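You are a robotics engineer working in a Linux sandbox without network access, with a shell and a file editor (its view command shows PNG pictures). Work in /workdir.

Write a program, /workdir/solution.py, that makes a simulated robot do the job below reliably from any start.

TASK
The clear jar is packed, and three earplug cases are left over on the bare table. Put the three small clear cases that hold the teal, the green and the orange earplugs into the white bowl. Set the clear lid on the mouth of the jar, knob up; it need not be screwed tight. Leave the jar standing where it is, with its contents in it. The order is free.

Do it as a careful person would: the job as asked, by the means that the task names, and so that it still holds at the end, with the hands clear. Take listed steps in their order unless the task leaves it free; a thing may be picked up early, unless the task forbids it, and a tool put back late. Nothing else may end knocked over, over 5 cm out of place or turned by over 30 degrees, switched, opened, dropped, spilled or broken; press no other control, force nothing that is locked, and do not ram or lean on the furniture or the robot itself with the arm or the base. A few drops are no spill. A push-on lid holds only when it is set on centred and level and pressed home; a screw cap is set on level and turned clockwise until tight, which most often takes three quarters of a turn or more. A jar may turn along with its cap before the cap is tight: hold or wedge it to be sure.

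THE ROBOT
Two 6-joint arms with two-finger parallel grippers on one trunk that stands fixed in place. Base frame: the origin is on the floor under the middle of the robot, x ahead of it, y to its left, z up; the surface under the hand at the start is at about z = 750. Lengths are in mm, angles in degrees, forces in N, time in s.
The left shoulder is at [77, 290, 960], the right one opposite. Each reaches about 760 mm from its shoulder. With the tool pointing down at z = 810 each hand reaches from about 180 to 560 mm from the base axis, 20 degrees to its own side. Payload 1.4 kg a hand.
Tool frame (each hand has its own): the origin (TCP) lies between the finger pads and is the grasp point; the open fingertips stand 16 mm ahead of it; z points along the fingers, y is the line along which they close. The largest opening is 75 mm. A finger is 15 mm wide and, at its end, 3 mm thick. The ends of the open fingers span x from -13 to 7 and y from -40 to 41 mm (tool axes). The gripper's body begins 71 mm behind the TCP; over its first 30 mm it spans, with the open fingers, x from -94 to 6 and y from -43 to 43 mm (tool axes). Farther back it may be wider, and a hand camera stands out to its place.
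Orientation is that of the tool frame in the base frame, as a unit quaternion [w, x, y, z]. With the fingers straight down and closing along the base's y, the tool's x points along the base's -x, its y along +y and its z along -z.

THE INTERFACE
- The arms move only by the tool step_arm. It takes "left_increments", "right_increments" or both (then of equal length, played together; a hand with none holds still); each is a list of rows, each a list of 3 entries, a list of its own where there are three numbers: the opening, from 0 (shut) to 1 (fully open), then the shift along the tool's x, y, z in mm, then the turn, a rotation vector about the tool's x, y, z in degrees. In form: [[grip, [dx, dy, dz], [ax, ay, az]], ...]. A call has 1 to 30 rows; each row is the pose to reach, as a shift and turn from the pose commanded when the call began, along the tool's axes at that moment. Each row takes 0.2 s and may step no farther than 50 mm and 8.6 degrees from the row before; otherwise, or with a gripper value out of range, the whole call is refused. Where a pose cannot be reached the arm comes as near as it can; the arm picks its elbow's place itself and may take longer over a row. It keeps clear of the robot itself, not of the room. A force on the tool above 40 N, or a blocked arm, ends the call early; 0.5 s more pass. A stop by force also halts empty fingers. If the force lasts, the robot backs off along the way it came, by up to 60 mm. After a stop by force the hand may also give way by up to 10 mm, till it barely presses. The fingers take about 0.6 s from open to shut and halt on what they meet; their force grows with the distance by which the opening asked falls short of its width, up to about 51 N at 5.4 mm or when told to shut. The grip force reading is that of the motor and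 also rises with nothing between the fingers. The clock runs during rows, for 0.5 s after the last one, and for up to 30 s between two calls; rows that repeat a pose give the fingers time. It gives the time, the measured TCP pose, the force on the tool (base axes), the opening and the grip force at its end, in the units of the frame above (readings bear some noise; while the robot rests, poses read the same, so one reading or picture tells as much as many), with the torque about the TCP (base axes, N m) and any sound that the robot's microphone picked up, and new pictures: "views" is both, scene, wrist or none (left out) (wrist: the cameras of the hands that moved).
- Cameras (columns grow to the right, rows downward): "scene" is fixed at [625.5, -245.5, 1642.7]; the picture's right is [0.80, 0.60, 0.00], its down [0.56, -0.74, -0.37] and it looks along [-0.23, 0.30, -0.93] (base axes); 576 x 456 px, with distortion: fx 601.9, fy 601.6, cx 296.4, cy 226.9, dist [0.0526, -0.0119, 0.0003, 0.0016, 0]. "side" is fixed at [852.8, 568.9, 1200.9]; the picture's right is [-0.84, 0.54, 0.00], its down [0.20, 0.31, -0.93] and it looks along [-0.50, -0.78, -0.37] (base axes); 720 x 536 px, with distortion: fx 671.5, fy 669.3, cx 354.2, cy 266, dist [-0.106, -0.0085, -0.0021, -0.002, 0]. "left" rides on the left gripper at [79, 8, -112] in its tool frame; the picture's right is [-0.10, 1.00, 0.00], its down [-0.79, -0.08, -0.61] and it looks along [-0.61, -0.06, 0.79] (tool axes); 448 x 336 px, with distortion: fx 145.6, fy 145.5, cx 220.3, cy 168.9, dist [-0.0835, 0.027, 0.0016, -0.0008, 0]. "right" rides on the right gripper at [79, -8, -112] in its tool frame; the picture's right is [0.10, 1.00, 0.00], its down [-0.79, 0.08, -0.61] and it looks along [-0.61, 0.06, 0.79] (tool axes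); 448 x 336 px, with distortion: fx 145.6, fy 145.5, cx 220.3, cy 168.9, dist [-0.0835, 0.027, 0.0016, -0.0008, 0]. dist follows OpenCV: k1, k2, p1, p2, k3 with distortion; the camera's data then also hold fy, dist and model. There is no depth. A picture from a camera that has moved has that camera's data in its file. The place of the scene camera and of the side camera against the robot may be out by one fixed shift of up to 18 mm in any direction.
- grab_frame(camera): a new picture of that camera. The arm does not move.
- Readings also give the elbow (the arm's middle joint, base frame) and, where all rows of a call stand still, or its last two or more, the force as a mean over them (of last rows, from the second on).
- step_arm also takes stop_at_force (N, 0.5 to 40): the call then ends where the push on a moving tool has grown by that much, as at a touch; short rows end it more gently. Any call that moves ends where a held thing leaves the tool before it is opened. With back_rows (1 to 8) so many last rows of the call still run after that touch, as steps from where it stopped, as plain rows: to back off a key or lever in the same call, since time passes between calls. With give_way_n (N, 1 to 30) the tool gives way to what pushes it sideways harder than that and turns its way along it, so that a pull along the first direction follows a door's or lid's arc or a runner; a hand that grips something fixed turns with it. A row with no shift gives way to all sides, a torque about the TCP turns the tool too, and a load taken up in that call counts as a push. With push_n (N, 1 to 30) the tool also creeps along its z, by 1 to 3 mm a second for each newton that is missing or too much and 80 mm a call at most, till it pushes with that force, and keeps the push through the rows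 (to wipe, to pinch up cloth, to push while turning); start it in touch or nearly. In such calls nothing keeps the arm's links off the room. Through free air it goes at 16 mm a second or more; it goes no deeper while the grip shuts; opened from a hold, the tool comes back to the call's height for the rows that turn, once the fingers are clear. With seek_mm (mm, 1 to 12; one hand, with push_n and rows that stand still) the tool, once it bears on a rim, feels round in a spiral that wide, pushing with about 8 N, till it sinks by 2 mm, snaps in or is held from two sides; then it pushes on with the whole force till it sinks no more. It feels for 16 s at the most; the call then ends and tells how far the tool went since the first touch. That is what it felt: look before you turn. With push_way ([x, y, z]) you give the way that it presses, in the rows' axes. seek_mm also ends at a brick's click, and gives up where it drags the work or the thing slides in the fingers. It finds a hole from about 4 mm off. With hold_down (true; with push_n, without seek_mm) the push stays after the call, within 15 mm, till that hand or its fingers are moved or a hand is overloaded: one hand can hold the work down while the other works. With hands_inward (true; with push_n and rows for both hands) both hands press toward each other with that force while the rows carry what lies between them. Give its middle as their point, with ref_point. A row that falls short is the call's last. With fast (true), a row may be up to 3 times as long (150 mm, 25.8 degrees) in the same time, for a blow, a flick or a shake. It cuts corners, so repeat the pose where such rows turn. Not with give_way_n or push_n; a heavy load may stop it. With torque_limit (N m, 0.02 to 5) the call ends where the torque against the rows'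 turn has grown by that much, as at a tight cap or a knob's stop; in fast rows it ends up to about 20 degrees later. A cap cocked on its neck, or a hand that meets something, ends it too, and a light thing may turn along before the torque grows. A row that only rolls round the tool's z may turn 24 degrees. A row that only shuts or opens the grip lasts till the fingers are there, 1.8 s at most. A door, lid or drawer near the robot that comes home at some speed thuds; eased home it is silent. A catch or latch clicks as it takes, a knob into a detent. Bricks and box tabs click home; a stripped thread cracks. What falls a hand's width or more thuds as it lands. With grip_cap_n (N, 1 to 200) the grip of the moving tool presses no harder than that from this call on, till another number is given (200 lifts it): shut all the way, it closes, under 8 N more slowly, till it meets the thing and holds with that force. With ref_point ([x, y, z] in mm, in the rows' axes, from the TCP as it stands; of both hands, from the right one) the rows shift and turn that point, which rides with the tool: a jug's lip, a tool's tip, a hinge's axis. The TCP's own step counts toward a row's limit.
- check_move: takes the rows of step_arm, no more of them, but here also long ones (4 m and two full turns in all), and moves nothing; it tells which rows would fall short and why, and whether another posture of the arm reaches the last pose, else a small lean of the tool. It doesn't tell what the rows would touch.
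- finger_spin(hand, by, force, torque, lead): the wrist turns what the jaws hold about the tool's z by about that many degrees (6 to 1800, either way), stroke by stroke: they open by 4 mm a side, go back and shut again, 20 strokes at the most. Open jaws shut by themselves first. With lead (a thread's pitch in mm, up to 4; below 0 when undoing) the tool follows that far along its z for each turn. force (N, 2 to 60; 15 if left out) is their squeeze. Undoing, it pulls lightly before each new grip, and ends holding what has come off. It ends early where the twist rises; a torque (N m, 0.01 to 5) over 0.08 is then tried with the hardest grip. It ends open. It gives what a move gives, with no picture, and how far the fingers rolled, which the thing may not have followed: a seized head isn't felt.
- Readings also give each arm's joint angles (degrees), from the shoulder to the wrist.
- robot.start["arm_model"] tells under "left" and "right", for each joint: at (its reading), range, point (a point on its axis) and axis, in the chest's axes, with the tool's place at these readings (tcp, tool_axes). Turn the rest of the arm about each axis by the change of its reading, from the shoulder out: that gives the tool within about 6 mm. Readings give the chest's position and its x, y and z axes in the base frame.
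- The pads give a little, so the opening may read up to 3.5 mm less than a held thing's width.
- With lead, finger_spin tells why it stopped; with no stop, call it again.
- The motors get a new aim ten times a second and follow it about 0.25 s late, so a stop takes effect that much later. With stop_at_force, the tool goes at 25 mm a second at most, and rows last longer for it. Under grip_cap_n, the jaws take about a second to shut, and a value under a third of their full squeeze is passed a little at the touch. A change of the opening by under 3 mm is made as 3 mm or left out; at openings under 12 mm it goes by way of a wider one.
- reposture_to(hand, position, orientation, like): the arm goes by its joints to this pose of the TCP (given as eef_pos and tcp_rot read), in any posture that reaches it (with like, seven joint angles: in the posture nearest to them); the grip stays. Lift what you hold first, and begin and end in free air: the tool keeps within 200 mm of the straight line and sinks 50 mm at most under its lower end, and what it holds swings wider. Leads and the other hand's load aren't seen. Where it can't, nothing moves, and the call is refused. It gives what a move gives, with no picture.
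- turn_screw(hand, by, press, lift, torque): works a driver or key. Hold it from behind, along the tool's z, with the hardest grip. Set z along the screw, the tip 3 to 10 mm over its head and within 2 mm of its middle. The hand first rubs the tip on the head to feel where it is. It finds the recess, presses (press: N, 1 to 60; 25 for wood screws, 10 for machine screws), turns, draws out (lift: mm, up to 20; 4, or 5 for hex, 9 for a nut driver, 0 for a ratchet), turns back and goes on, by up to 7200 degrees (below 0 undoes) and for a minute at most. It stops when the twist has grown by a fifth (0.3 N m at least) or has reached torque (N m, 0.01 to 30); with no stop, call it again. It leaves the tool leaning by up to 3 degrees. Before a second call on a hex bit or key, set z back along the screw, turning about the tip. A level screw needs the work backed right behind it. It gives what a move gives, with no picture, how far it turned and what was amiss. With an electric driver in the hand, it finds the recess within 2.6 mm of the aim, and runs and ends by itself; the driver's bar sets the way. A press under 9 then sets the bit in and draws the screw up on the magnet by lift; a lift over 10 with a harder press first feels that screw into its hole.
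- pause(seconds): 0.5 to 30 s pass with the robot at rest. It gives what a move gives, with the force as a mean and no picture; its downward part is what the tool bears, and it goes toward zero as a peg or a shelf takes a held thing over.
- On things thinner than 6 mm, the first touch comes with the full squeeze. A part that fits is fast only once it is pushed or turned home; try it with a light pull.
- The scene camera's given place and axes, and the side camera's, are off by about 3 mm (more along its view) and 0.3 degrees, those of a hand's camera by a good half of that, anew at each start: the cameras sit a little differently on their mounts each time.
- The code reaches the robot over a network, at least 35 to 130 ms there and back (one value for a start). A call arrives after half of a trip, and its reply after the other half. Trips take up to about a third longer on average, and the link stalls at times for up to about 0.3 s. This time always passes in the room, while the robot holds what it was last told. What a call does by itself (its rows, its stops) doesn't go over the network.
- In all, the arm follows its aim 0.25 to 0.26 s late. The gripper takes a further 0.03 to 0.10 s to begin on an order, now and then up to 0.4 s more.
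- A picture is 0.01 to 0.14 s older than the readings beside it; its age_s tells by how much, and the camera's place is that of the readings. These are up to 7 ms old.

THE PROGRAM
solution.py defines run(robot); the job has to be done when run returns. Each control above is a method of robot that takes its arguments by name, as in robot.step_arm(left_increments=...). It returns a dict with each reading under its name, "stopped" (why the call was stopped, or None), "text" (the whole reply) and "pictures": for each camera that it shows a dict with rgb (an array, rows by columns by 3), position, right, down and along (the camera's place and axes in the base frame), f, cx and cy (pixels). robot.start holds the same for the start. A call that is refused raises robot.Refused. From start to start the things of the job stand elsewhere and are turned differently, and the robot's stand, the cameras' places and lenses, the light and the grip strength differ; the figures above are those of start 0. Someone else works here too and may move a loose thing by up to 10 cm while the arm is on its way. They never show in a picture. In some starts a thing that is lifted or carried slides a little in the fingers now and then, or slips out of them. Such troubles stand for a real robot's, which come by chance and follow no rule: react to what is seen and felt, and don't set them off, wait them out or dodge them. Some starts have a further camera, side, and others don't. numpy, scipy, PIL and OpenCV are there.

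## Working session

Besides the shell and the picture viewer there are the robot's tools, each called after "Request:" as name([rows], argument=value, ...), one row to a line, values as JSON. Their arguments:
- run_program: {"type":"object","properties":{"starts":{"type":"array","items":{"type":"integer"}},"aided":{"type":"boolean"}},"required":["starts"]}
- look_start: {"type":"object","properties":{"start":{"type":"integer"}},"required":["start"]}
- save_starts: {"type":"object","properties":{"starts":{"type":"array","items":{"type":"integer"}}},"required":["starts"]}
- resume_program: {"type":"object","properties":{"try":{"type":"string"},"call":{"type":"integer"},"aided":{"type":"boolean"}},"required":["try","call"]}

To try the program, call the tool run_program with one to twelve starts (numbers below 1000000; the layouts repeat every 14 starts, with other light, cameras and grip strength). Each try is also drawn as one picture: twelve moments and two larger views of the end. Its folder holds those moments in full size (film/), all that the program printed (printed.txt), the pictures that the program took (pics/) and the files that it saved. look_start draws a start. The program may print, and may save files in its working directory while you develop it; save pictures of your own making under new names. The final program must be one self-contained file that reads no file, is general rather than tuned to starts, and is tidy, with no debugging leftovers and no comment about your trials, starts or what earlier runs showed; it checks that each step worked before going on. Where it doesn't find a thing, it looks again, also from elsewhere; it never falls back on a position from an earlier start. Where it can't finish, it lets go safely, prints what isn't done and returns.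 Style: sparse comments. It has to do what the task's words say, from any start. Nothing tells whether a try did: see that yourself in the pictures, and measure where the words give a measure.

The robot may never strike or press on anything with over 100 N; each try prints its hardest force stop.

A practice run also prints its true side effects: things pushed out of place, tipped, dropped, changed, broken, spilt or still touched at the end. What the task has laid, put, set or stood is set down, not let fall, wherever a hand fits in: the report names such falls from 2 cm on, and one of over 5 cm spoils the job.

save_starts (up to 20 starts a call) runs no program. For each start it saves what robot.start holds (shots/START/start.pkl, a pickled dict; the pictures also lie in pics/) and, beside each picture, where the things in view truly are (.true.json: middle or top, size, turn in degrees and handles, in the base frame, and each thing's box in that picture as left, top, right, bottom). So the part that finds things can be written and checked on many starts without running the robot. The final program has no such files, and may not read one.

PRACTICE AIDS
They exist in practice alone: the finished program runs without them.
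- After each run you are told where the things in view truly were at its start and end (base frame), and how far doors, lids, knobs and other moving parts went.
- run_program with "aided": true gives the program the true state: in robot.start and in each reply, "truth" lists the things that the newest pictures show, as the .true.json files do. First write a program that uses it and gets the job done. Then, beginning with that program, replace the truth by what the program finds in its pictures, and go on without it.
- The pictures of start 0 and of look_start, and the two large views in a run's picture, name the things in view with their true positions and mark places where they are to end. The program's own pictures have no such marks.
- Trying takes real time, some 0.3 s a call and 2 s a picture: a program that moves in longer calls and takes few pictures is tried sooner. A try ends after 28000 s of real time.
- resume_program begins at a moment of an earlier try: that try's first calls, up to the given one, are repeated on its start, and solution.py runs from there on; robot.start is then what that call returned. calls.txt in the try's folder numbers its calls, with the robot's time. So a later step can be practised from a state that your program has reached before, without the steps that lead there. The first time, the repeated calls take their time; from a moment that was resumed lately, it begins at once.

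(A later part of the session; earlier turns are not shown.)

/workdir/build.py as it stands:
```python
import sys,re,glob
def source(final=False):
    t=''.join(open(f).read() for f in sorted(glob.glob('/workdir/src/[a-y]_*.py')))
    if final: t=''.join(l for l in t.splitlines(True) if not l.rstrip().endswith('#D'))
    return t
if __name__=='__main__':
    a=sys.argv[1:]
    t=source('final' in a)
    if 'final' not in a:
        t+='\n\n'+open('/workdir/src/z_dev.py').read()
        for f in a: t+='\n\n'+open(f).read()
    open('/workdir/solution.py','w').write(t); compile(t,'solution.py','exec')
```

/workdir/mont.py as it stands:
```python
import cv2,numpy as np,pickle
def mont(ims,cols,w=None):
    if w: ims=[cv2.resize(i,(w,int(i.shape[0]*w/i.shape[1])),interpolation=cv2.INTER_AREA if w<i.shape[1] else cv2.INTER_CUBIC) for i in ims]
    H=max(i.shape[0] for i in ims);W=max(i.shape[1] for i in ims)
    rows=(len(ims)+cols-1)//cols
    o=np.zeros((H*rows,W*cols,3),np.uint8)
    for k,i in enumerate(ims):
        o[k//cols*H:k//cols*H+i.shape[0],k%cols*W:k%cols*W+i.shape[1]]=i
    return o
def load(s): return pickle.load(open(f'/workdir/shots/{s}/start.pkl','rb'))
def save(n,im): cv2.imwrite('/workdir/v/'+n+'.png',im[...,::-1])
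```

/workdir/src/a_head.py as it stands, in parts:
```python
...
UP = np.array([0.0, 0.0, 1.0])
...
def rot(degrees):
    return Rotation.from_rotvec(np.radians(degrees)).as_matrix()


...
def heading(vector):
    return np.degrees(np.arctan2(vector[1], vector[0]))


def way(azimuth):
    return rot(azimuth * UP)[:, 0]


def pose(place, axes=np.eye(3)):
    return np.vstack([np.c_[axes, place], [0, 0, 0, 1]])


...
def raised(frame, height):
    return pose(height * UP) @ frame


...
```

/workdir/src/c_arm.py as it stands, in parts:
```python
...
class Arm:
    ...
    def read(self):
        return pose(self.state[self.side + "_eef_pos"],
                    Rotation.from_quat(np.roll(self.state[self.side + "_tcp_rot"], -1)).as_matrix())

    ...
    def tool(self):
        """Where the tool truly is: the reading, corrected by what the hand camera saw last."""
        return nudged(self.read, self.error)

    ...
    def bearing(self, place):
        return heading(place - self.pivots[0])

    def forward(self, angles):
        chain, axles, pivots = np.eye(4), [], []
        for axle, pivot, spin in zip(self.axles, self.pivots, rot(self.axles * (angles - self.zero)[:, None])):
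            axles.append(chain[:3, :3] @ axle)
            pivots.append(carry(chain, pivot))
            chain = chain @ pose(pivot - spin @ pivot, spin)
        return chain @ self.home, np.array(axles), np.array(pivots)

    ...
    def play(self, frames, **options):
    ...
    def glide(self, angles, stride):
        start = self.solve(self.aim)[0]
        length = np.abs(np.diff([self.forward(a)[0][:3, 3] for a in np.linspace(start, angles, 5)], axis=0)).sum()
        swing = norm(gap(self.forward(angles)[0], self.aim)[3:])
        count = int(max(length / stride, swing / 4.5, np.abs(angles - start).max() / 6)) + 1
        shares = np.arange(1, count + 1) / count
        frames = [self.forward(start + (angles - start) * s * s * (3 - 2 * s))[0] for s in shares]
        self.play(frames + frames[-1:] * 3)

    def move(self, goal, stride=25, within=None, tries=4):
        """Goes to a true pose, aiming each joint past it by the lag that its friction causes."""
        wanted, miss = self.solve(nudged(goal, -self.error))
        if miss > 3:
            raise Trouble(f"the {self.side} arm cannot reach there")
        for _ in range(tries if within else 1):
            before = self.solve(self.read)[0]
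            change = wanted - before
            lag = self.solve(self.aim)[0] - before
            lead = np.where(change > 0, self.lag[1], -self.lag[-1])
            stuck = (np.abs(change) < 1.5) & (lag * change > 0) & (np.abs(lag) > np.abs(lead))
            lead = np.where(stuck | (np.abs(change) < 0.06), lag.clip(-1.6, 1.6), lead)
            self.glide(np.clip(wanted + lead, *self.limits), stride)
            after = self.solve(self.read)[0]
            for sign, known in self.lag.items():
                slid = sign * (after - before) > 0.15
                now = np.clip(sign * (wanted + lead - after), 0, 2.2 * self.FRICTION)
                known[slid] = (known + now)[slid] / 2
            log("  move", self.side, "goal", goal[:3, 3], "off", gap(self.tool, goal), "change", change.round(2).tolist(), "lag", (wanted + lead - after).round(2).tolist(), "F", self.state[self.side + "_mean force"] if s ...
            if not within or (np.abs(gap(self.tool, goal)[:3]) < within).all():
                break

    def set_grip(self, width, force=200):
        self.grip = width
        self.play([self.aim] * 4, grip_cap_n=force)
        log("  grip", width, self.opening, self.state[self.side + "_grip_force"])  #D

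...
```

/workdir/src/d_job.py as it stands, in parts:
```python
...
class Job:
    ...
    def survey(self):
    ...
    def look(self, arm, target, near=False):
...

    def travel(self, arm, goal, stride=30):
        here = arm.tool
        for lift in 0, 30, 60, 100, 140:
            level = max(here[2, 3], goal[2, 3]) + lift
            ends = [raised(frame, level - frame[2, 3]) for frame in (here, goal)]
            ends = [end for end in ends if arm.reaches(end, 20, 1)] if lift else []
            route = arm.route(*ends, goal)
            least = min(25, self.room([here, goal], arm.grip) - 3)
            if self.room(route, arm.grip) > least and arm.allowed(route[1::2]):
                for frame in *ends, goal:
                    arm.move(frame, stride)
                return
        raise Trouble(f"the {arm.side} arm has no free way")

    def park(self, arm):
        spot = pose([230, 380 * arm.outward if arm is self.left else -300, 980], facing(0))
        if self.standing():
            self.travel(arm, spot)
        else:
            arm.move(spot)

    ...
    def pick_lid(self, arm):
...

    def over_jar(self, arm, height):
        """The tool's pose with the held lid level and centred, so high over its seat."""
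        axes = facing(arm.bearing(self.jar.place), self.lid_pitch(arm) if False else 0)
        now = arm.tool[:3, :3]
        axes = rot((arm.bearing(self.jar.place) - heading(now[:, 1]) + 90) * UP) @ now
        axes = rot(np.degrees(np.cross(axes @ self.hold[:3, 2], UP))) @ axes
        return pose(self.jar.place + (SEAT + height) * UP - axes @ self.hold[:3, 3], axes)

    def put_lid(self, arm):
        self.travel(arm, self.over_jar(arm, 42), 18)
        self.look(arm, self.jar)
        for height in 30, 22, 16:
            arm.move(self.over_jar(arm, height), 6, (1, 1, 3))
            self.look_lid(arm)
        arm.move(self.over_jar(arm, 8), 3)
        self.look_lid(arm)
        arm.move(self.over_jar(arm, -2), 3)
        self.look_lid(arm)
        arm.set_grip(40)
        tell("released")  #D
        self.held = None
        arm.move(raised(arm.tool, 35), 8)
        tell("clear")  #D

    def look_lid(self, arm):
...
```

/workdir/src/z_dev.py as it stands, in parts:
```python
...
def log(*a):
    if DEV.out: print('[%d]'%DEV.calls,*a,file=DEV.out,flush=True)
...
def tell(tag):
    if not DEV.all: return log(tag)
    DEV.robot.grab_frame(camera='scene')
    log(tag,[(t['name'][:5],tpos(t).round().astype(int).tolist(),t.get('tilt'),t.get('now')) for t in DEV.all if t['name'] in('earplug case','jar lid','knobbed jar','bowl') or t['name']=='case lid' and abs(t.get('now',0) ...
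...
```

```bash
cd /workdir; grep -v "  move" runs/005_start0/out.txt | cut -c1-260; tail -32 runs/005_start0/out.txt | grep move | cut -c1-220
```

```text
[3] survey bowl 0.98 [ 657.2 -118.5  750. ] 0 vs true [ 3.2 -5.5]
[3] survey jar 0.82 [623.9  46.4 750. ] 0 vs true [ 3.9 -6.6]
[3] survey lid 1.01 [464.4 113.5 750. ] 0 vs true [ 4.4 -6.5]
[3] survey orange case 0.91 [378.9   9.1 750. ] 76 vs true [ 4.9 -4.9]
[3] survey teal or green case 0.96 [463.5 -71.9 750. ] 125 vs true [ 4.5 -4.9]
[3] survey teal or green case 0.97 [460.8  28.3 750. ] -18 vs true [ 4.8 -5.7]
[3] filled 0
[5] grasp [460.7 -73.9 769.3] [29.7 55.4 70.8 45.8 89.3 -4.9] z [  6.5   4.5 -56.4]
[9] look teal or green case err [ 7.  -6.2 -2.7 -2.9  0.2  3. ] moved [ 0.5  0.  -0.2] {'bow0': 0.91, 'jar1': 0.06, 'lid2': 0.86, 'ora3': 0.93, 'tea4': 0.96, 'tea5': 0.95}
[11] grasp [461.2 -73.8 769.3] [29.6 55.5 70.6 45.9 89.3 -4.7] z [  6.5   4.5 -56.4]
[15] look teal or green case err [ 7.7 -7.5 -2.7 -2.6  0.4  3.2] moved [ 0.5 -0.5  1. ] {'bow0': 0.92, 'jar1': 0.0, 'lid2': 0.77, 'ora3': 0.94, 'tea4': 0.9, 'tea5': 0.93}
[17] look teal or green case err [ 8.3 -8.1 -1.8 -2.8  0.5  3.2] moved [-0.2 -0.4  0.2] {'bow0': 0.92, 'jar1': 0.0, 'lid2': 0.76, 'ora3': 0.93, 'tea4': 0.89, 'tea5': 0.92}
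[19]   grip 0 34.8 25.3
[20] gripped [('earpl', [456, 34, 755], 0, None), ('bowl', [654, -113, 773], 0, None), ('earpl', [458, -66, 755], 0, None), ('earpl', [374, 14, 755], 0, None), ('jar l', [460, 120, 772], 0, None), ('knobb', [620, 53, 800], 0, None)]
[22] lifted [('earpl', [456, 34, 755], 0, None), ('bowl', [654, -113, 773], 0, None), ('earpl', [459, -66, 803], 0, None), ('earpl', [374, 14, 755], 0, None), ('jar l', [460, 120, 772], 0, None), ('knobb', [620, 53, 800], 0, None)]
[22] bowl spot 40 23.131907435440592 [19.1  5.8 23.1]
[28] look bowl err [ 5.7 -0.3 -5.5 -4.2  0.6  2.5] moved [4.2 0.9 0. ] {'bow0': 0.78, 'jar1': 0.58, 'lid2': 0.0, 'ora3': 0.0, 'tea4': 0.0}
[28] bowl spot 43 23.57598947319322 [19.1  5.8 23.6]
[31] over bowl [('earpl', [456, 34, 755], 0, None), ('bowl', [654, -113, 773], 0, None), ('earpl', [679, -109, 775], 35, None), ('earpl', [374, 14, 755], 0, None), ('jar l', [460, 120, 772], 0, None), ('knobb', [620, 53, 800], 0, None)]
[32]   grip 46 45.8 0.0
[33] released [('earpl', [456, 34, 755], 0, None), ('bowl', [654, -113, 773], 0, None), ('earpl', [680, -108, 768], 23, None), ('earpl', [374, 14, 755], 0, None), ('jar l', [460, 120, 772], 0, None), ('knobb', [620, 53, 800], 0, None)]
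[38] survey bowl 0.98 [ 657.2 -118.5  750. ] 0 vs true [ 3.2 -5.5]
[38] survey jar 0.82 [623.9  46.4 750. ] 0 vs true [ 3.9 -6.6]
[38] survey lid 1.01 [464.4 113.5 750. ] 0 vs true [ 4.4 -6.5]
[38] survey orange case 0.91 [378.9   9.1 750. ] 76 vs true [ 4.9 -4.9]
[38] survey teal or green case 0.97 [460.8  28.3 750. ] -18 vs true [ 4.8 -5.7]
[38] filled 55
[40] grasp [459.4  23.8 769.8] [ 38.8  61.6  58.7  46.2  81.4 -31.9] z [  4.9  14.9 -54.8]
[44] look teal or green case err [10.3 -8.6 -5.6 -2.2  0.6  2.9] moved [ 0.8 -0.5 -0.5] {'bow0': 0.0, 'jar1': 0.13, 'lid2': 0.93, 'ora3': 0.95, 'tea4': 0.93}
[46] grasp [460.1  23.3 769.8] [ 38.7  61.7  58.6  46.2  81.5 -31.5] z [  5.   14.9 -54.8]
[50] look teal or green case err [ 9.2 -8.2 -4.6 -2.4  0.5  3. ] moved [ 0.3 -0.3  0.5] {'bow0': 0.0, 'jar1': -0.02, 'lid2': 0.81, 'ora3': 0.93, 'tea4': 0.91}
[52] look teal or green case err [ 6.7 -7.2 -4.3 -2.  -0.3  2.9] moved [-1.  -0.7 -0.8] {'bow0': 0.0, 'jar1': 0.09, 'lid2': 0.81, 'ora3': 0.86, 'tea4': 0.91}
[55]   grip 0 34.5 25.9
[56] gripped [('earpl', [457, 33, 755], 0, None), ('bowl', [654, -113, 773], 0, None), ('earpl', [680, -108, 768], 23, None), ('earpl', [374, 14, 755], 0, None), ('jar l', [460, 120, 772], 0, None), ('knobb', [620, 53, 800], 0, None)]
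[58] lifted [('earpl', [457, 33, 802], 0, None), ('bowl', [654, -113, 773], 0, None), ('earpl', [680, -108, 768], 23, None), ('earpl', [374, 14, 755], 0, None), ('jar l', [460, 120, 772], 0, None), ('knobb', [620, 53, 800], 0, None)]
[58] bowl spot 43 29.497777039940217 [-19.1  -5.8  29.5]
[64] look bowl err [ 6.5  0.5 -4.9 -4.2  0.7  2. ] moved [4.2 1.8 0. ] {'bow0': 0.84, 'jar1': 0.56, 'lid2': 0.0, 'ora3': 0.0}
[64] bowl spot 40 26.803942149773007 [-19.1  -5.8  26.8]
[67] over bowl [('earpl', [641, -119, 775], 25, None), ('bowl', [654, -113, 773], 0, None), ('earpl', [680, -108, 768], 23, None), ('earpl', [374, 14, 755], 0, None), ('jar l', [460, 120, 772], 0, None), ('knobb', [620, 53, 800], 0, None)]
[68]   grip 46 45.5 0.2
[69] released [('earpl', [642, -119, 762], 1, None), ('bowl', [652, -114, 774], 1, None), ('earpl', [677, -105, 769], 24, None), ('earpl', [374, 14, 755], 0, None), ('jar l', [460, 120, 772], 0, None), ('knobb', [620, 53, 800], 0, None)]
[74] survey bowl 0.99 [ 654.9 -120.5  750. ] 0 vs true [ 2.9 -5.5]
[74] survey jar 0.82 [623.9  46.4 750. ] 0 vs true [ 3.9 -6.6]
[74] survey lid 1.01 [464.4 113.5 750. ] 0 vs true [ 4.4 -6.5]
[74] survey orange case 0.91 [378.9   9.  750. ] 76 vs true [ 4.9 -5. ]
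[74] filled 101
[76] grasp [375.7   9.9 769.3] [42.3 50.3 80.5 44.8 96.7 56.3] z [  7.7  -2.  -56.4]
[80] look orange case err [-0.1 -1.  -9.1 -6.4 -6.6  2.9] moved [ 1.6  2.6 -0.6] {'bow0': 0.32, 'jar1': 0.0, 'lid2': 0.53, 'ora3': 0.91}
[82] grasp [377.3  12.6 769.3] [42.4 50.9 79.3 45.4 96.7 57. ] z [  7.7  -2.  -56.4]
[86] look orange case err [ 1.3 -1.4 -7.4 -6.6 -6.6  2.5] moved [-1.5  1.  -0.2] {'bow0': 0.0, 'jar1': 0.0, 'lid2': 0.57, 'ora3': 0.94}
[88] look orange case err [ 3.9 -3.1 -6.1 -6.3 -6.2  1.5] moved [-1.3  1.  -1.6] {'bow0': 0.0, 'jar1': 0.0, 'lid2': 0.49, 'ora3': 0.93}
[90]   grip 0 34.5 25.3
[91] gripped [('earpl', [642, -120, 762], 0, None), ('bowl', [652, -115, 773], 0, None), ('earpl', [678, -107, 768], 23, None), ('earpl', [373, 10, 755], 0, None), ('jar l', [460, 120, 772], 0, None), ('knobb', [620, 53, 800], 0, None)]
[93] lifted [('earpl', [642, -120, 762], 0, None), ('bowl', [652, -115, 773], 0, None), ('earpl', [678, -107, 768], 23, None), ('earpl', [373, 10, 802], 0, None), ('jar l', [460, 120, 772], 0, None), ('knobb', [620, 53, 800], 0, None)]
[93] bowl spot 46 37.119152891820995 [10.5  3.2 37.1]
[99] look bowl err [ 3.2  0.8 -5.1 -4.4  0.3  1.3] moved [2.  1.1 0. ] {'bow0': 0.74, 'jar1': 0.6, 'lid2': 0.0}
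[99] bowl spot 40 37.66823907565492 [10.5  3.2 37.7]
[102] over bowl [('earpl', [642, -120, 763], 2, None), ('bowl', [652, -115, 773], 0, None), ('earpl', [678, -106, 769], 25, None), ('earpl', [671, -116, 788], 40, None), ('jar l', [460, 120, 772], 0, None), ('knobb', [620, 53, 800], 0, None)]
[103]   grip 46 45.5 0.1
[104] released [('earpl', [642, -120, 762], 0, None), ('bowl', [652, -115, 773], 0, None), ('earpl', [678, -106, 769], 25, None), ('earpl', [673, -114, 785], 25, None), ('jar l', [460, 120, 772], 0, None), ('knobb', [620, 53, 800], 0, None)]
[109] survey bowl 0.98 [ 654.8 -120.5  750. ] 0 vs true [ 2.8 -5.5]
[109] survey jar 0.82 [623.9  46.4 750. ] 0 vs true [ 3.9 -6.6]
[109] survey lid 1.01 [464.4 113.5 750. ] 0 vs true [ 4.4 -6.5]
[109] filled 141
[113] look lid err [ 9.9 -1.  -9.9  1.9  4.2 -0.6] moved [ 3.9 -2.7  0. ] {'bow0': 0.64, 'jar1': 0.68, 'lid2': 0.93}
[117] look lid err [ 9.3 -1.  -9.4  2.4  3.6 -0.6] moved [0.4 0.3 0. ] {'bow0': 0.0, 'jar1': 0.54, 'lid2': 0.88}
[119] look lid err [ 9.3 -1.1 -9.6  2.2  3.5 -0.6] moved [0.5 1.4 0. ] {'bow0': 0.0, 'jar1': 0.43, 'lid2': 0.91}
[121]   grip 0 17.0 27.4
[122] gripped [('earpl', [642, -120, 762], 0, None), ('bowl', [652, -115, 773], 0, None), ('earpl', [678, -106, 769], 25, None), ('earpl', [673, -114, 785], 25, None), ('jar l', [462, 120, 772], 0, None), ('knobb', [620, 53, 800], 0, None)]
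[124] lifted [('earpl', [642, -120, 762], 0, None), ('bowl', [652, -115, 773], 0, None), ('earpl', [678, -106, 769], 25, None), ('earpl', [673, -114, 785], 25, None), ('jar l', [460, 122, 807], 1, None), ('knobb', [620, 53, 800], 0, None)]
[125] hold 0.87 [ 1.3  1.2  0.1  0.3 -0.  -0. ] knob [1.2 1.3 4.1] axis [ 0.7 -0.5]
[131] look jar err [  6.6  -1.4 -13.3   2.6   3.2  -1.2] moved [ 2.1 -1.   0. ] {'bow0': 0.92, 'jar1': 0.93}
[136] lid 0.74 0.84 err [  5.7  -1.3 -13.5   2.6   3.   -1.5] knob [1.2 1.8 3.9] rel [ -2.5  -1.6 112.6] [ 1.3 -0. ] true [  0.  -2. 112.] tilt 1
[138] lid 0.73 0.83 err [  5.4  -0.9 -13.2   2.5   3.1  -1.6] knob [1.1 1.7 4.5] rel [ -0.4  -0.5 112.1] [0.1 0. ] true [  1.  -1. 112.] tilt 0
[140] lid 0.71 0.83 err [  6.   -0.8 -12.6   2.4   3.1  -1.3] knob [1.2 1.8 5.3] rel [  0.8  -0.2 102.9] [ 0.  -0.5] true [  1.   0. 104.] tilt 0
[142] lid 0.73 0.84 err [  5.9  -2.  -13.3   2.6   3.3  -1.5] knob [1.6 1.8 4.7] rel [  0.4  -0.4 100.3] [ 0.5 -0.1] true [  1.  -1. 101.] tilt 1
[144] lid 0.71 0.84 err [  6.   -2.  -13.3   2.4   3.1  -1.4] knob [1.2 1.5 4.5] rel [  2.6  -1.2 100. ] [ 1.1 -1. ] true [  4.  -2. 101.] tilt 0
[145]   grip 40 40.0 0.0
[146] released [('earpl', [642, -120, 762], 0, None), ('bowl', [652, -115, 773], 0, None), ('earpl', [678, -106, 769], 25, None), ('earpl', [673, -114, 785], 25, None), ('jar l', [630, 49, 867], 18, None), ('knobb', [620, 53, 800], 0, None)]
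[148] clear [('earpl', [642, -120, 762], 0, None), ('bowl', [652, -115, 773], 0, None), ('earpl', [678, -106, 769], 25, None), ('earpl', [673, -114, 785], 25, None), ('jar l', [630, 49, 867], 18, None), ('knobb', [620, 53, 800], 0, None)]
[151] real time 233.6472828388214
[117] look lid err [ 9.3 -1.  -9.4  2.4  3.6 -0.6] moved [0.4 0.3 0. ] {'bow0': 0.0, 'jar1': 0.54, 'lid2': 0.88}
[118]   move left goal [465.6 112.6 799.4] off [ 0.4  0.5 -0.1  0.  -0.1  0.2] change [-0.36, 5.18, 0.89, -5.27, -0.1, 0.26] lag [-0.15, 0.68, 0.09, -0.21, -0.23, 0.12] F [-0.38, -0.7, 2.57]
[119] look lid err [ 9.3 -1.1 -9.6  2.2  3.5 -0.6] moved [0.5 1.4 0. ] {'bow0': 0.0, 'jar1': 0.43, 'lid2': 0.91}
[120]   move left goal [466.1 114.  787.4] off [ 0.   0.1 -0.3 -0.1  0.1  0.4] change [-0.19, 2.07, 0.37, -2.25, -0.26, -0.34] lag [-0.16, 0.63, 0.14, -0.29, -0.36, -0.42] F [-0.01, -0.32, 2.63]
[123]   move left goal [468.3 113.1 829. ] off [-0.8  0.9 -3.4  0.2  0.7 -0.1] change [0.0, -6.72, -2.24, 8.95, 0.0, -0.0] lag [-0.01, -1.03, -0.15, -0.15, -0.05, -0.15] F [0.65, -0.64, -3.03]
[128]   move left goal [467.5 114.  948.9] off [-0.8  0.8 -1.3  0.2  0.1 -0.1] change [-0.0, -12.75, -15.31, 28.06, -0.0, 0.0] lag [0.02, -0.73, -0.53, 0.18, -0.07, -0.02] F [1.92, -0.68, -2.31]
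[129]   move left goal [621.7  45.9 948.9] off [ 0.7  0.9 -0.2 -0.2 -0.3 -0.2] change [-0.27, 40.42, -60.12, 18.71, -0.06, 0.42] lag [0.07, 1.05, -1.34, 1.06, 0.17, 0.37] F [-8.54, 3.65, -2.9]
[130]   move left goal [621.7  45.9 918.9] off [ -2.9  -0.4 -13.5   0.5   1.3  -0. ] change [0.16, -0.03, 6.64, -6.26, 0.24, 0.21] lag [0.11, 0.12, -0.51, -0.13, 0.17, 0.24] F [5.38, -2.0, 1.44]
[131] look jar err [  6.6  -1.4 -13.3   2.6   3.2  -1.2] moved [ 2.1 -1.   0. ] {'bow0': 0.92, 'jar1': 0.93}
[132]   move left goal [623.8  44.9 906.9] off [ 0.2 -1.3  3.8 -0.2 -0.4  0.2] change [-0.33, 0.81, -1.95, -0.14, -0.12, 0.42] lag [-0.18, 0.74, -0.46, -0.23, -0.22, 0.0] F [-6.26, 2.43, -0.65]
[133]   move left goal [623.8  44.9 906.9] off [-1.1  0.5 -1.1  0.1  0.3  0.2] change [-0.14, 0.25, 0.18, -0.02, -0.19, -0.23] lag [-0.19, 0.75, -0.05, -0.46, -0.28, -0.27] F [-6.94, 2.78, -0.81]
[134]   move left goal [623.8  44.9 906.9] off [ 3.  -0.5  1.2 -0.1 -0.4 -0.1] change [-0.01, 0.01, -0.11, -0.23, -0.07, -0.2] lag [-0.12, 0.22, 0.45, -0.54, -0.23, -0.14] F [-0.96, -0.08, 0.34]
[135]   move left goal [623.8  44.9 906.9] off [-0.4 -1.3 -5.3  0.2  0.3 -0.1] change [0.07, -0.53, 1.0, -0.08, 0.05, 0.13] lag [0.04, -1.27, 0.36, -0.28, -0.27, 0.12] F [5.78, -2.81, -0.79]
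[137]   move left goal [624.2  45.2 898.7] off [-0.6  0.5  2.2 -0.1  0.1 -0. ] change [0.01, -0.99, 3.04, -3.27, 0.81, 0.1] lag [0.1, -1.1, 0.44, -0.75, 0.32, 0.13] F [5.62, -2.77, 0.23]
[139]   move left goal [623.7  46.6 893.1] off [-0.8 -0.8 -1.   0.1  0.1  0.1] change [-0.01, 0.16, 1.6, -1.83, 0.17, 0.09] lag [-0.05, 0.44, 0.16, -0.39, 0.1, 0.0] F [2.68, -1.16, 1.48]
[141]   move left goal [622.7  46.5 885.8] off [ 2.   0.7  4.8 -0.  -0.4  0.2] change [-0.21, -0.26, 2.18, -2.16, -0.74, -0.14] lag [-0.02, -0.86, 1.01, -0.91, -0.22, -0.12] F [4.68, -2.53, 0.01]
[143]   move left goal [623.8  46.4 875.5] off [ 3.1 -1.8 13.5 -0.7 -1.4 -0.1] change [0.03, -0.04, 3.66, -4.11, 0.12, -0.1] lag [-0.04, 0.04, 1.16, -0.5, 0.23, -0.08] F [6.44, -3.14, 2.83]
[147]   move left goal [624.4  46.1 918.5] off [-0.3  0.8 -5.3  0.3  0.6 -0.1] change [-0.0, -1.16, -5.95, 7.11, 0.0, 0.0] lag [0.06, -0.98, -0.17, -0.0, 0.32, -0.0] F [-0.7, 0.35, -2.52]
[151]   move left goal [230. 380. 980.] off [-1.5  0.4 -0.5  0.3 -0.2 -0. ] change [-48.58, -59.78, 52.32, 52.45, -3.78, -24.73] lag [0.07, -0.2, 0.24, 0.34, -0.28, 0.06] F [1.81, -0.49, 0.61]
```

View /workdir/runs/005_start0/film.png

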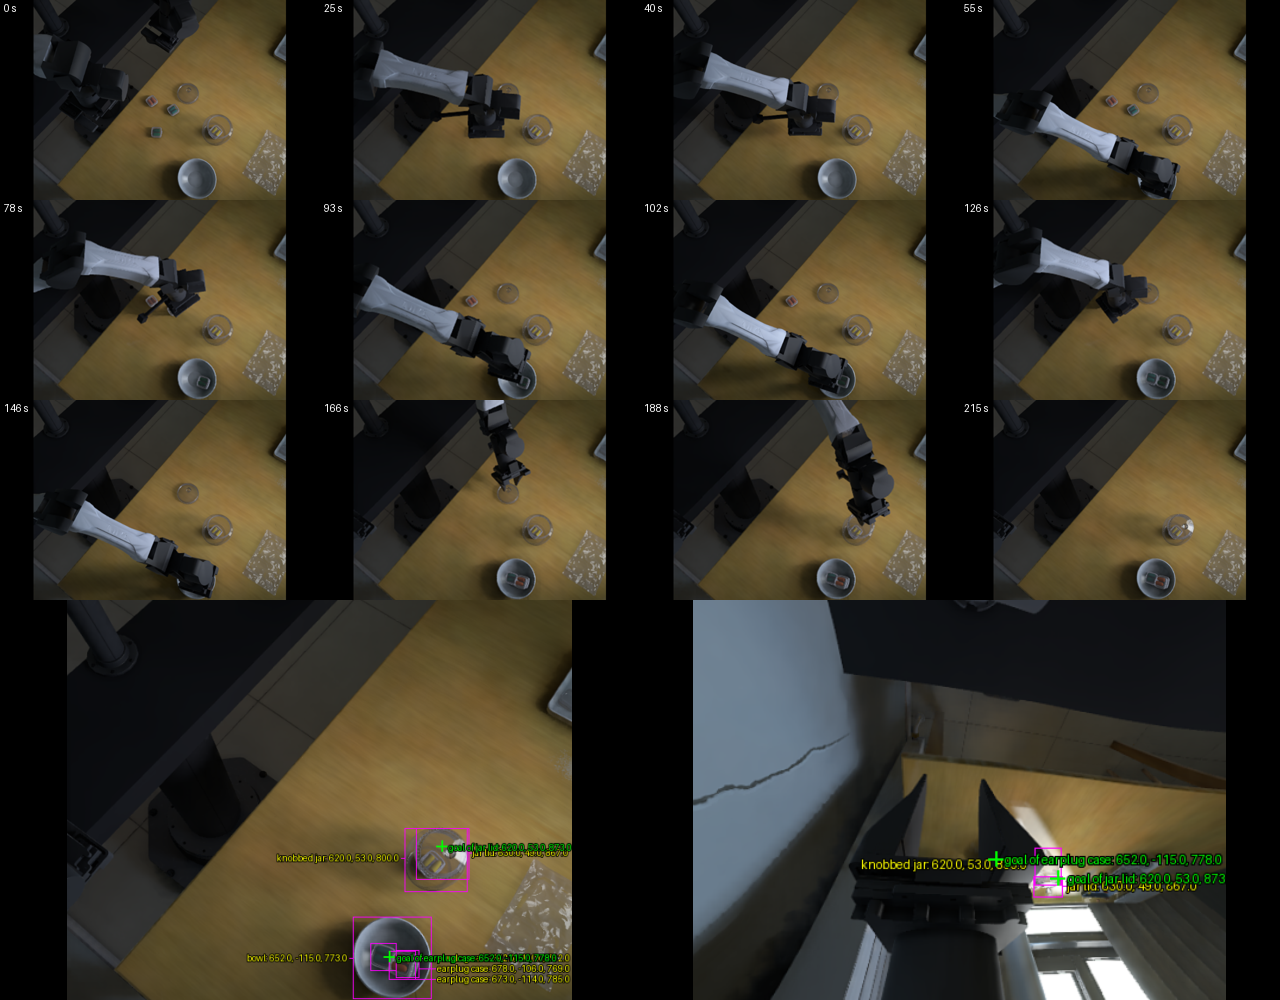

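```bash
cd /workdir; python -c "
from mont import *
import glob
ims=[]
for n in ('125_hold','140_lid','144_lid'):
    i=cv2.imread('runs/005_start0/o_%s.png'%n)[...,::-1]
    ims+=[i[20:190,150:310],i[20:190,598:758]]
save('a',mont([ims[k] for k in (0,2,4,1,3,5)],3,500))"
```

```text
(no output)
```

View /workdir/v/a.png

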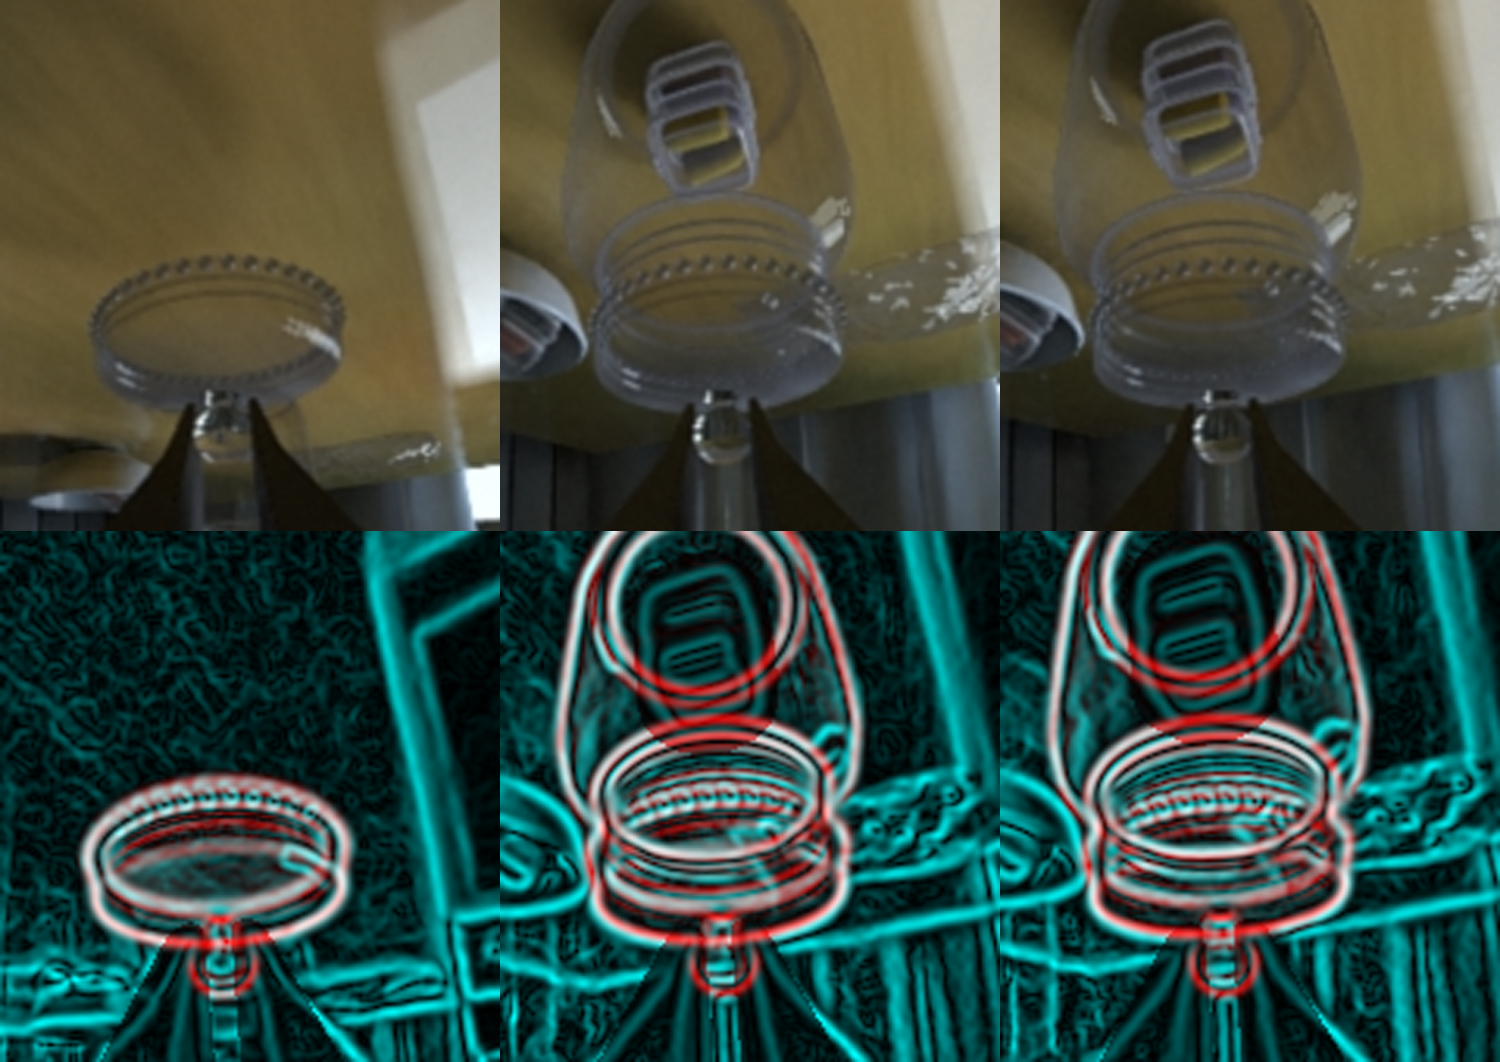

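```bash
cd /workdir; python - <<'E'
t=open('src/c_arm.py').read()
t=t.replace('''        count = int(max(length / stride, swing / 4.5, np.abs(angles - start).max() / 6)) + 1
        shares = np.arange(1, count + 1) / count
        frames = [self.forward(start + (angles - start) * s * s * (3 - 2 * s))[0] for s in shares]
        self.play(frames + frames[-1:] * 3)''','''        count = int(max(length / stride, swing / 4, np.abs(angles - start).max() / 5)) + 5
        left = 1 - np.arange(1, count + 1) / count
        frames = [self.forward(angles + (start - angles) * s ** 3 * (4 - 3 * s))[0] for s in left]
        self.play(frames + frames[-1:] * 2)''')
t=t.replace('def move(self, goal, stride=25,','def move(self, goal, stride=24,')
open('src/c_arm.py','w').write(t)
t=open('src/d_job.py').read()
a=t.index('    def over_jar');b=t.index('    def put_lid')
t=t[:a]+'''    def over_jar(self, arm, height, out=0.0, tilt=0.0, side=0.0):
        """The tool's pose that has the held lid's rim so high, so far out and with its near edge so much lower."""
        azimuth = arm.bearing(self.jar.place)
        axes = arm.tool[:3, :3]
        axes = rot((azimuth - heading(axes[:, 1]) + 90) * UP) @ axes
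        axes = rot(np.degrees(np.cross(axes @ self.hold[:3, 2], UP))) @ axes
        axes = rot(-tilt * way(azimuth + 90)) @ axes
        return pose(self.jar.place + height * UP + out * way(azimuth) + side * way(azimuth + 90) - axes @ self.hold[:3, 3], axes)

'''+t[b:]
t=t.replace("def travel(self, arm, goal, stride=30)","def travel(self, arm, goal, stride=25)")
open('src/d_job.py','w').write(t)
E
cat > x1.py <<'E'
def _run(robot):
    J=Job(robot);a=J.left
    J.park(J.right);J.park(a);J.survey();J.pick_lid(a)
    J.travel(a,J.over_jar(a,130),18);J.look(a,J.jar)
    for tilt,d,over,side in [(0,0,0,0),(6,3,2,0),(6,3,2,2),(6,3,2,-2),(9,4,2,2.5),(4,3,1.5,-1.5)]:
        log('TRIAL',tilt,d,over,side)
        a.move(J.over_jar(a,118,-d,tilt,side),6);J.look_lid(a)
        a.move(J.over_jar(a,109,-d,tilt,side),3,(1,1,3),3);J.look_lid(a)
        a.move(J.over_jar(a,99,-d,tilt,side),2,(2,2,2),2);J.look_lid(a)
        a.move(J.over_jar(a,96,over,tilt,side),1.5);J.look_lid(a)
        a.move(J.over_jar(a,88,0.5,0,0) if 0 else J.over_jar(a,88,max(0.5,over-1),0,0),1.5);J.look_lid(a)
        tell('end')
        if tilt!=4: a.move(raised(a.tool,24),3);J.look_lid(a)
    a.set_grip(40);tell('released');J.held=None;a.move(raised(a.tool,35),8);tell('clear')
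E
python build.py x1.py
```

```text
(no output)
```

Request:
run_program(starts=[0,3,8], aided=true)

```text
start 0: the program ran to its end; ended at 284 s after 120 calls; force stops 0; side effects: none; picture: runs/006_start0/film.png
truly, at the start (base frame, mm): earplug case middle [456.0, 34.0, 755.0], turned -19.0 degrees; bowl middle [654.0, -113.0, 773.0], turned 10.0 degrees; earplug case middle [459.0, -67.0, 755.0], turned 125.0 degrees; earplug case middle [374.0, 14.0, 755.0], turned -106.0 degrees; jar lid middle [460.0, 120.0, 772.0], turned 180.0 degrees; knobbed jar middle [620.0, 53.0, 800.0], turned -12.0 degrees; case lid middle [374.0, 14.0, 765.0], turned to -0.0 degrees (shut 0.0, open 170.0); earplug middle [375.0, 21.0, 757.0], turned 167.0 degrees; earplug middle [373.0, 7.0, 757.0], turned -13.0 degrees; case lid middle [456.0, 34.0, 765.0], turned to -0.0 degrees (shut 0.0, open 170.0); earplug middle [449.0, 35.0, 757.0], turned -106.0 degrees; case lid middle [459.0, -67.0, 765.0], turned to -0.0 degrees (shut 0.0, open 170.0); earplug middle [462.0, 32.0, 757.0], turned 74.0 degrees; earplug middle [455.0, -62.0, 757.0], turned -142.0 degrees; earplug middle [464.0, -72.0, 757.0], turned 38.0 degrees; earplug middle [613.0, 54.0, 777.0]
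truly, at the end (base frame, mm): earplug case middle [456.0, 34.0, 755.0], turned -19.0 degrees; bowl middle [654.0, -113.0, 773.0], turned 10.0 degrees; earplug case middle [459.0, -67.0, 755.0], turned 125.0 degrees; earplug case middle [374.0, 14.0, 755.0], turned -106.0 degrees; jar lid middle [659.0, 37.0, 863.0], turned -180.0 degrees; knobbed jar middle [659.0, 37.0, 800.0], turned -13.0 degrees; case lid middle [657.0, 38.0, 785.0], turned to -0.0 degrees (shut 0.0, open 170.0); earplug middle [664.0, 38.0, 777.0]; earplug middle [648.0, 39.0, 777.0]; stock case middle [657.0, 39.0, 775.0], turned -12.0 degrees; case lid middle [657.0, 38.0, 767.0], turned to -0.0 degrees (shut 0.0, open 170.0); earplug middle [664.0, 37.0, 759.0], turned 80.0 degrees; earplug middle [650.0, 39.0, 759.0], turned -100.0 degrees; stock case middle [657.0, 38.0, 757.0], turned -13.0 degrees; zip bag of cases middle [816.0, 83.0, 758.0]; case lid middle [456.0, 34.0, 765.0], turned to -0.0 degrees (shut 0.0, open 170.0)
truly, parts that move: case lid turns from 0 (shut) to 170 (open) degrees: -0 at the start, -0 to -0 on the way, -0 at the end; case lid turns from 0 (shut) to 170 (open) degrees: -0 at the start, -0 to -0 on the way, -0 at the end; case lid turns from 0 (shut) to 170 (open) degrees: -0 at the start, -0 to -0 on the way, -0 at the end; case lid turns from 0 (shut) to 170 (open) degrees: -0 at the start, -0 to -0 on the way, -0 at the end; case lid turns from 0 (shut) to 170 (open) degrees: -0 at the start, -0 to -0 on the way, -0 at the end; case lid turns from 0 (shut) to 170 (open) degrees: -0 at the start, -0 to -0 on the way, -0 at the end; case lid turns from 0 (shut) to 170 (open) degrees: -0 at the start, -0 to -0 on the way, -0 at the end; case lid turns from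 0 (shut) to 170 (open) degrees: -0 at the start, -0 to -0 on the way, -0 at the end

start 3: the program ran to its end; ended at 275 s after 114 calls; force stops 0; side effects: none; picture: runs/006_start3/film.png
truly, at the start (base frame, mm): earplug case middle [446.0, 13.0, 755.0], turned -128.0 degrees; bowl middle [554.0, -122.0, 773.0], turned -27.0 degrees; earplug case middle [389.0, -81.0, 755.0], turned 13.0 degrees; earplug case middle [313.0, -22.0, 755.0], turned 153.0 degrees; jar lid middle [410.0, 120.0, 772.0], turned 180.0 degrees; knobbed jar middle [542.0, 69.0, 800.0], turned 6.0 degrees; case lid middle [389.0, -81.0, 765.0], turned to -0.0 degrees (shut 0.0, open 170.0); case lid middle [313.0, -22.0, 765.0], turned to -0.0 degrees (shut 0.0, open 170.0); earplug middle [382.0, -84.0, 757.0], turned -74.0 degrees; earplug middle [319.0, -24.0, 757.0], turned 66.0 degrees; earplug middle [395.0, -79.0, 757.0], turned 106.0 degrees; earplug middle [307.0, -20.0, 757.0], turned -114.0 degrees; case lid middle [446.0, 13.0, 765.0], turned to -0.0 degrees (shut 0.0, open 170.0); earplug middle [442.0, 7.0, 757.0], turned -34.0 degrees; earplug middle [449.0, 19.0, 757.0], turned 145.0 degrees; earplug middle [535.0, 67.0, 777.0]
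truly, at the end (base frame, mm): earplug case middle [446.0, 13.0, 755.0], turned -128.0 degrees; bowl middle [554.0, -122.0, 773.0], turned -27.0 degrees; earplug case middle [389.0, -81.0, 755.0], turned 13.0 degrees; earplug case middle [313.0, -22.0, 755.0], turned 153.0 degrees; jar lid middle [533.0, 69.0, 863.0], turned 175.0 degrees; knobbed jar middle [533.0, 69.0, 800.0], turned -2.0 degrees; case lid middle [526.0, 84.0, 785.0], turned to -0.0 degrees (shut 0.0, open 170.0); earplug middle [532.0, 87.0, 778.0]; earplug middle [522.0, 81.0, 777.0]; stock case middle [526.0, 85.0, 775.0], turned 9.0 degrees; case lid middle [521.0, 81.0, 767.0], turned to -0.0 degrees (shut 0.0, open 170.0); earplug middle [527.0, 84.0, 759.0], turned 92.0 degrees; earplug middle [511.0, 84.0, 759.0], turned -89.0 degrees; stock case middle [521.0, 81.0, 757.0], turned 2.0 degrees; case lid middle [446.0, 13.0, 765.0], turned to -0.0 degrees (shut 0.0, open 170.0); earplug middle [449.0, 19.0, 757.0], turned 145.0 degrees
truly, parts that move: case lid turns from 0 (shut) to 170 (open) degrees: -0 at the start, -0 to -0 on the way, -0 at the end; case lid turns from 0 (shut) to 170 (open) degrees: -0 at the start, -0 to -0 on the way, -0 at the end; case lid turns from 0 (shut) to 170 (open) degrees: -0 at the start, -0 to -0 on the way, -0 at the end; case lid turns from 0 (shut) to 170 (open) degrees: -0 at the start, -0 to -0 on the way, -0 at the end; case lid turns from 0 (shut) to 170 (open) degrees: -0 at the start, -0 to -0 on the way, -0 at the end; case lid turns from 0 (shut) to 170 (open) degrees: -0 at the start, -0 to -0 on the way, -0 at the end; case lid turns from 0 (shut) to 170 (open) degrees: -0 at the start, -0 to -0 on the way, -0 at the end; case lid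 turns from 0 (shut) to 170 (open) degrees: -0 at the start, -0 to -0 on the way, -0 at the end

start 8: the program ran to its end; ended at 266 s after 114 calls; force stops 0; side effects: jar was pushed out of place; picture: runs/006_start8/film.png
truly, at the start (base frame, mm): earplug case middle [447.0, 79.0, 755.0], turned 120.0 degrees; bowl middle [553.0, -31.0, 773.0], turned -178.0 degrees; earplug case middle [435.0, -33.0, 755.0], turned -115.0 degrees; earplug case middle [318.0, 46.0, 755.0], turned 163.0 degrees; jar lid middle [410.0, 170.0, 772.0], turned 180.0 degrees; knobbed jar middle [579.0, 150.0, 800.0], turned 95.0 degrees; case lid middle [318.0, 46.0, 765.0], turned to -0.0 degrees (shut 0.0, open 170.0); earplug middle [311.0, 47.0, 757.0], turned -104.0 degrees; earplug middle [325.0, 45.0, 757.0], turned 76.0 degrees; case lid middle [435.0, -33.0, 765.0], turned to -0.0 degrees (shut 0.0, open 170.0); case lid middle [447.0, 79.0, 765.0], turned to -0.0 degrees (shut 0.0, open 170.0); earplug middle [433.0, -40.0, 757.0], turned -22.0 degrees; earplug middle [443.0, 84.0, 757.0], turned -147.0 degrees; earplug middle [437.0, -27.0, 757.0], turned 158.0 degrees; earplug middle [452.0, 73.0, 757.0], turned 33.0 degrees; case lid middle [579.0, 150.0, 785.0], turned to -0.0 degrees (shut 0.0, open 170.0)
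truly, at the end (base frame, mm): earplug case middle [447.0, 79.0, 755.0], turned 120.0 degrees; bowl middle [553.0, -31.0, 773.0], turned -178.0 degrees; earplug case middle [435.0, -33.0, 755.0], turned -115.0 degrees; earplug case middle [318.0, 46.0, 755.0], turned 163.0 degrees; jar lid middle [620.0, 118.0, 863.0], turned -179.0 degrees; knobbed jar middle [620.0, 118.0, 800.0], turned 96.0 degrees; case lid middle [618.0, 121.0, 785.0], turned to -0.0 degrees (shut 0.0, open 170.0); earplug middle [621.0, 112.0, 777.0]; earplug middle [616.0, 126.0, 777.0]; stock case middle [618.0, 121.0, 775.0], turned 97.0 degrees; case lid middle [618.0, 117.0, 767.0], turned to -0.0 degrees (shut 0.0, open 170.0); earplug middle [619.0, 109.0, 759.0], turned 8.0 degrees; earplug middle [616.0, 123.0, 759.0], turned -172.0 degrees; stock case middle [618.0, 117.0, 757.0], turned 95.0 degrees; zip bag of cases middle [766.0, 133.0, 758.0]; case lid middle [447.0, 79.0, 765.0], turned to -0.0 degrees (shut 0.0, open 170.0)
truly, parts that move: case lid turns from 0 (shut) to 170 (open) degrees: -0 at the start, -0 to -0 on the way, -0 at the end; case lid turns from 0 (shut) to 170 (open) degrees: -0 at the start, -0 to -0 on the way, -0 at the end; case lid turns from 0 (shut) to 170 (open) degrees: -0 at the start, -0 to -0 on the way, -0 at the end; case lid turns from 0 (shut) to 170 (open) degrees: -0 at the start, -0 to -0 on the way, -0 at the end; case lid turns from 0 (shut) to 170 (open) degrees: -0 at the start, -0 to -0 on the way, -0 at the end; case lid turns from 0 (shut) to 170 (open) degrees: -0 at the start, -0 to -0 on the way, -0 at the end; case lid turns from 0 (shut) to 170 (open) degrees: -0 at the start, -0 to -0 on the way, -0 at the end; case lid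 turns from 0 (shut) to 170 (open) degrees: -0 at the start, -0 to -0 on the way, -0 at the end
```

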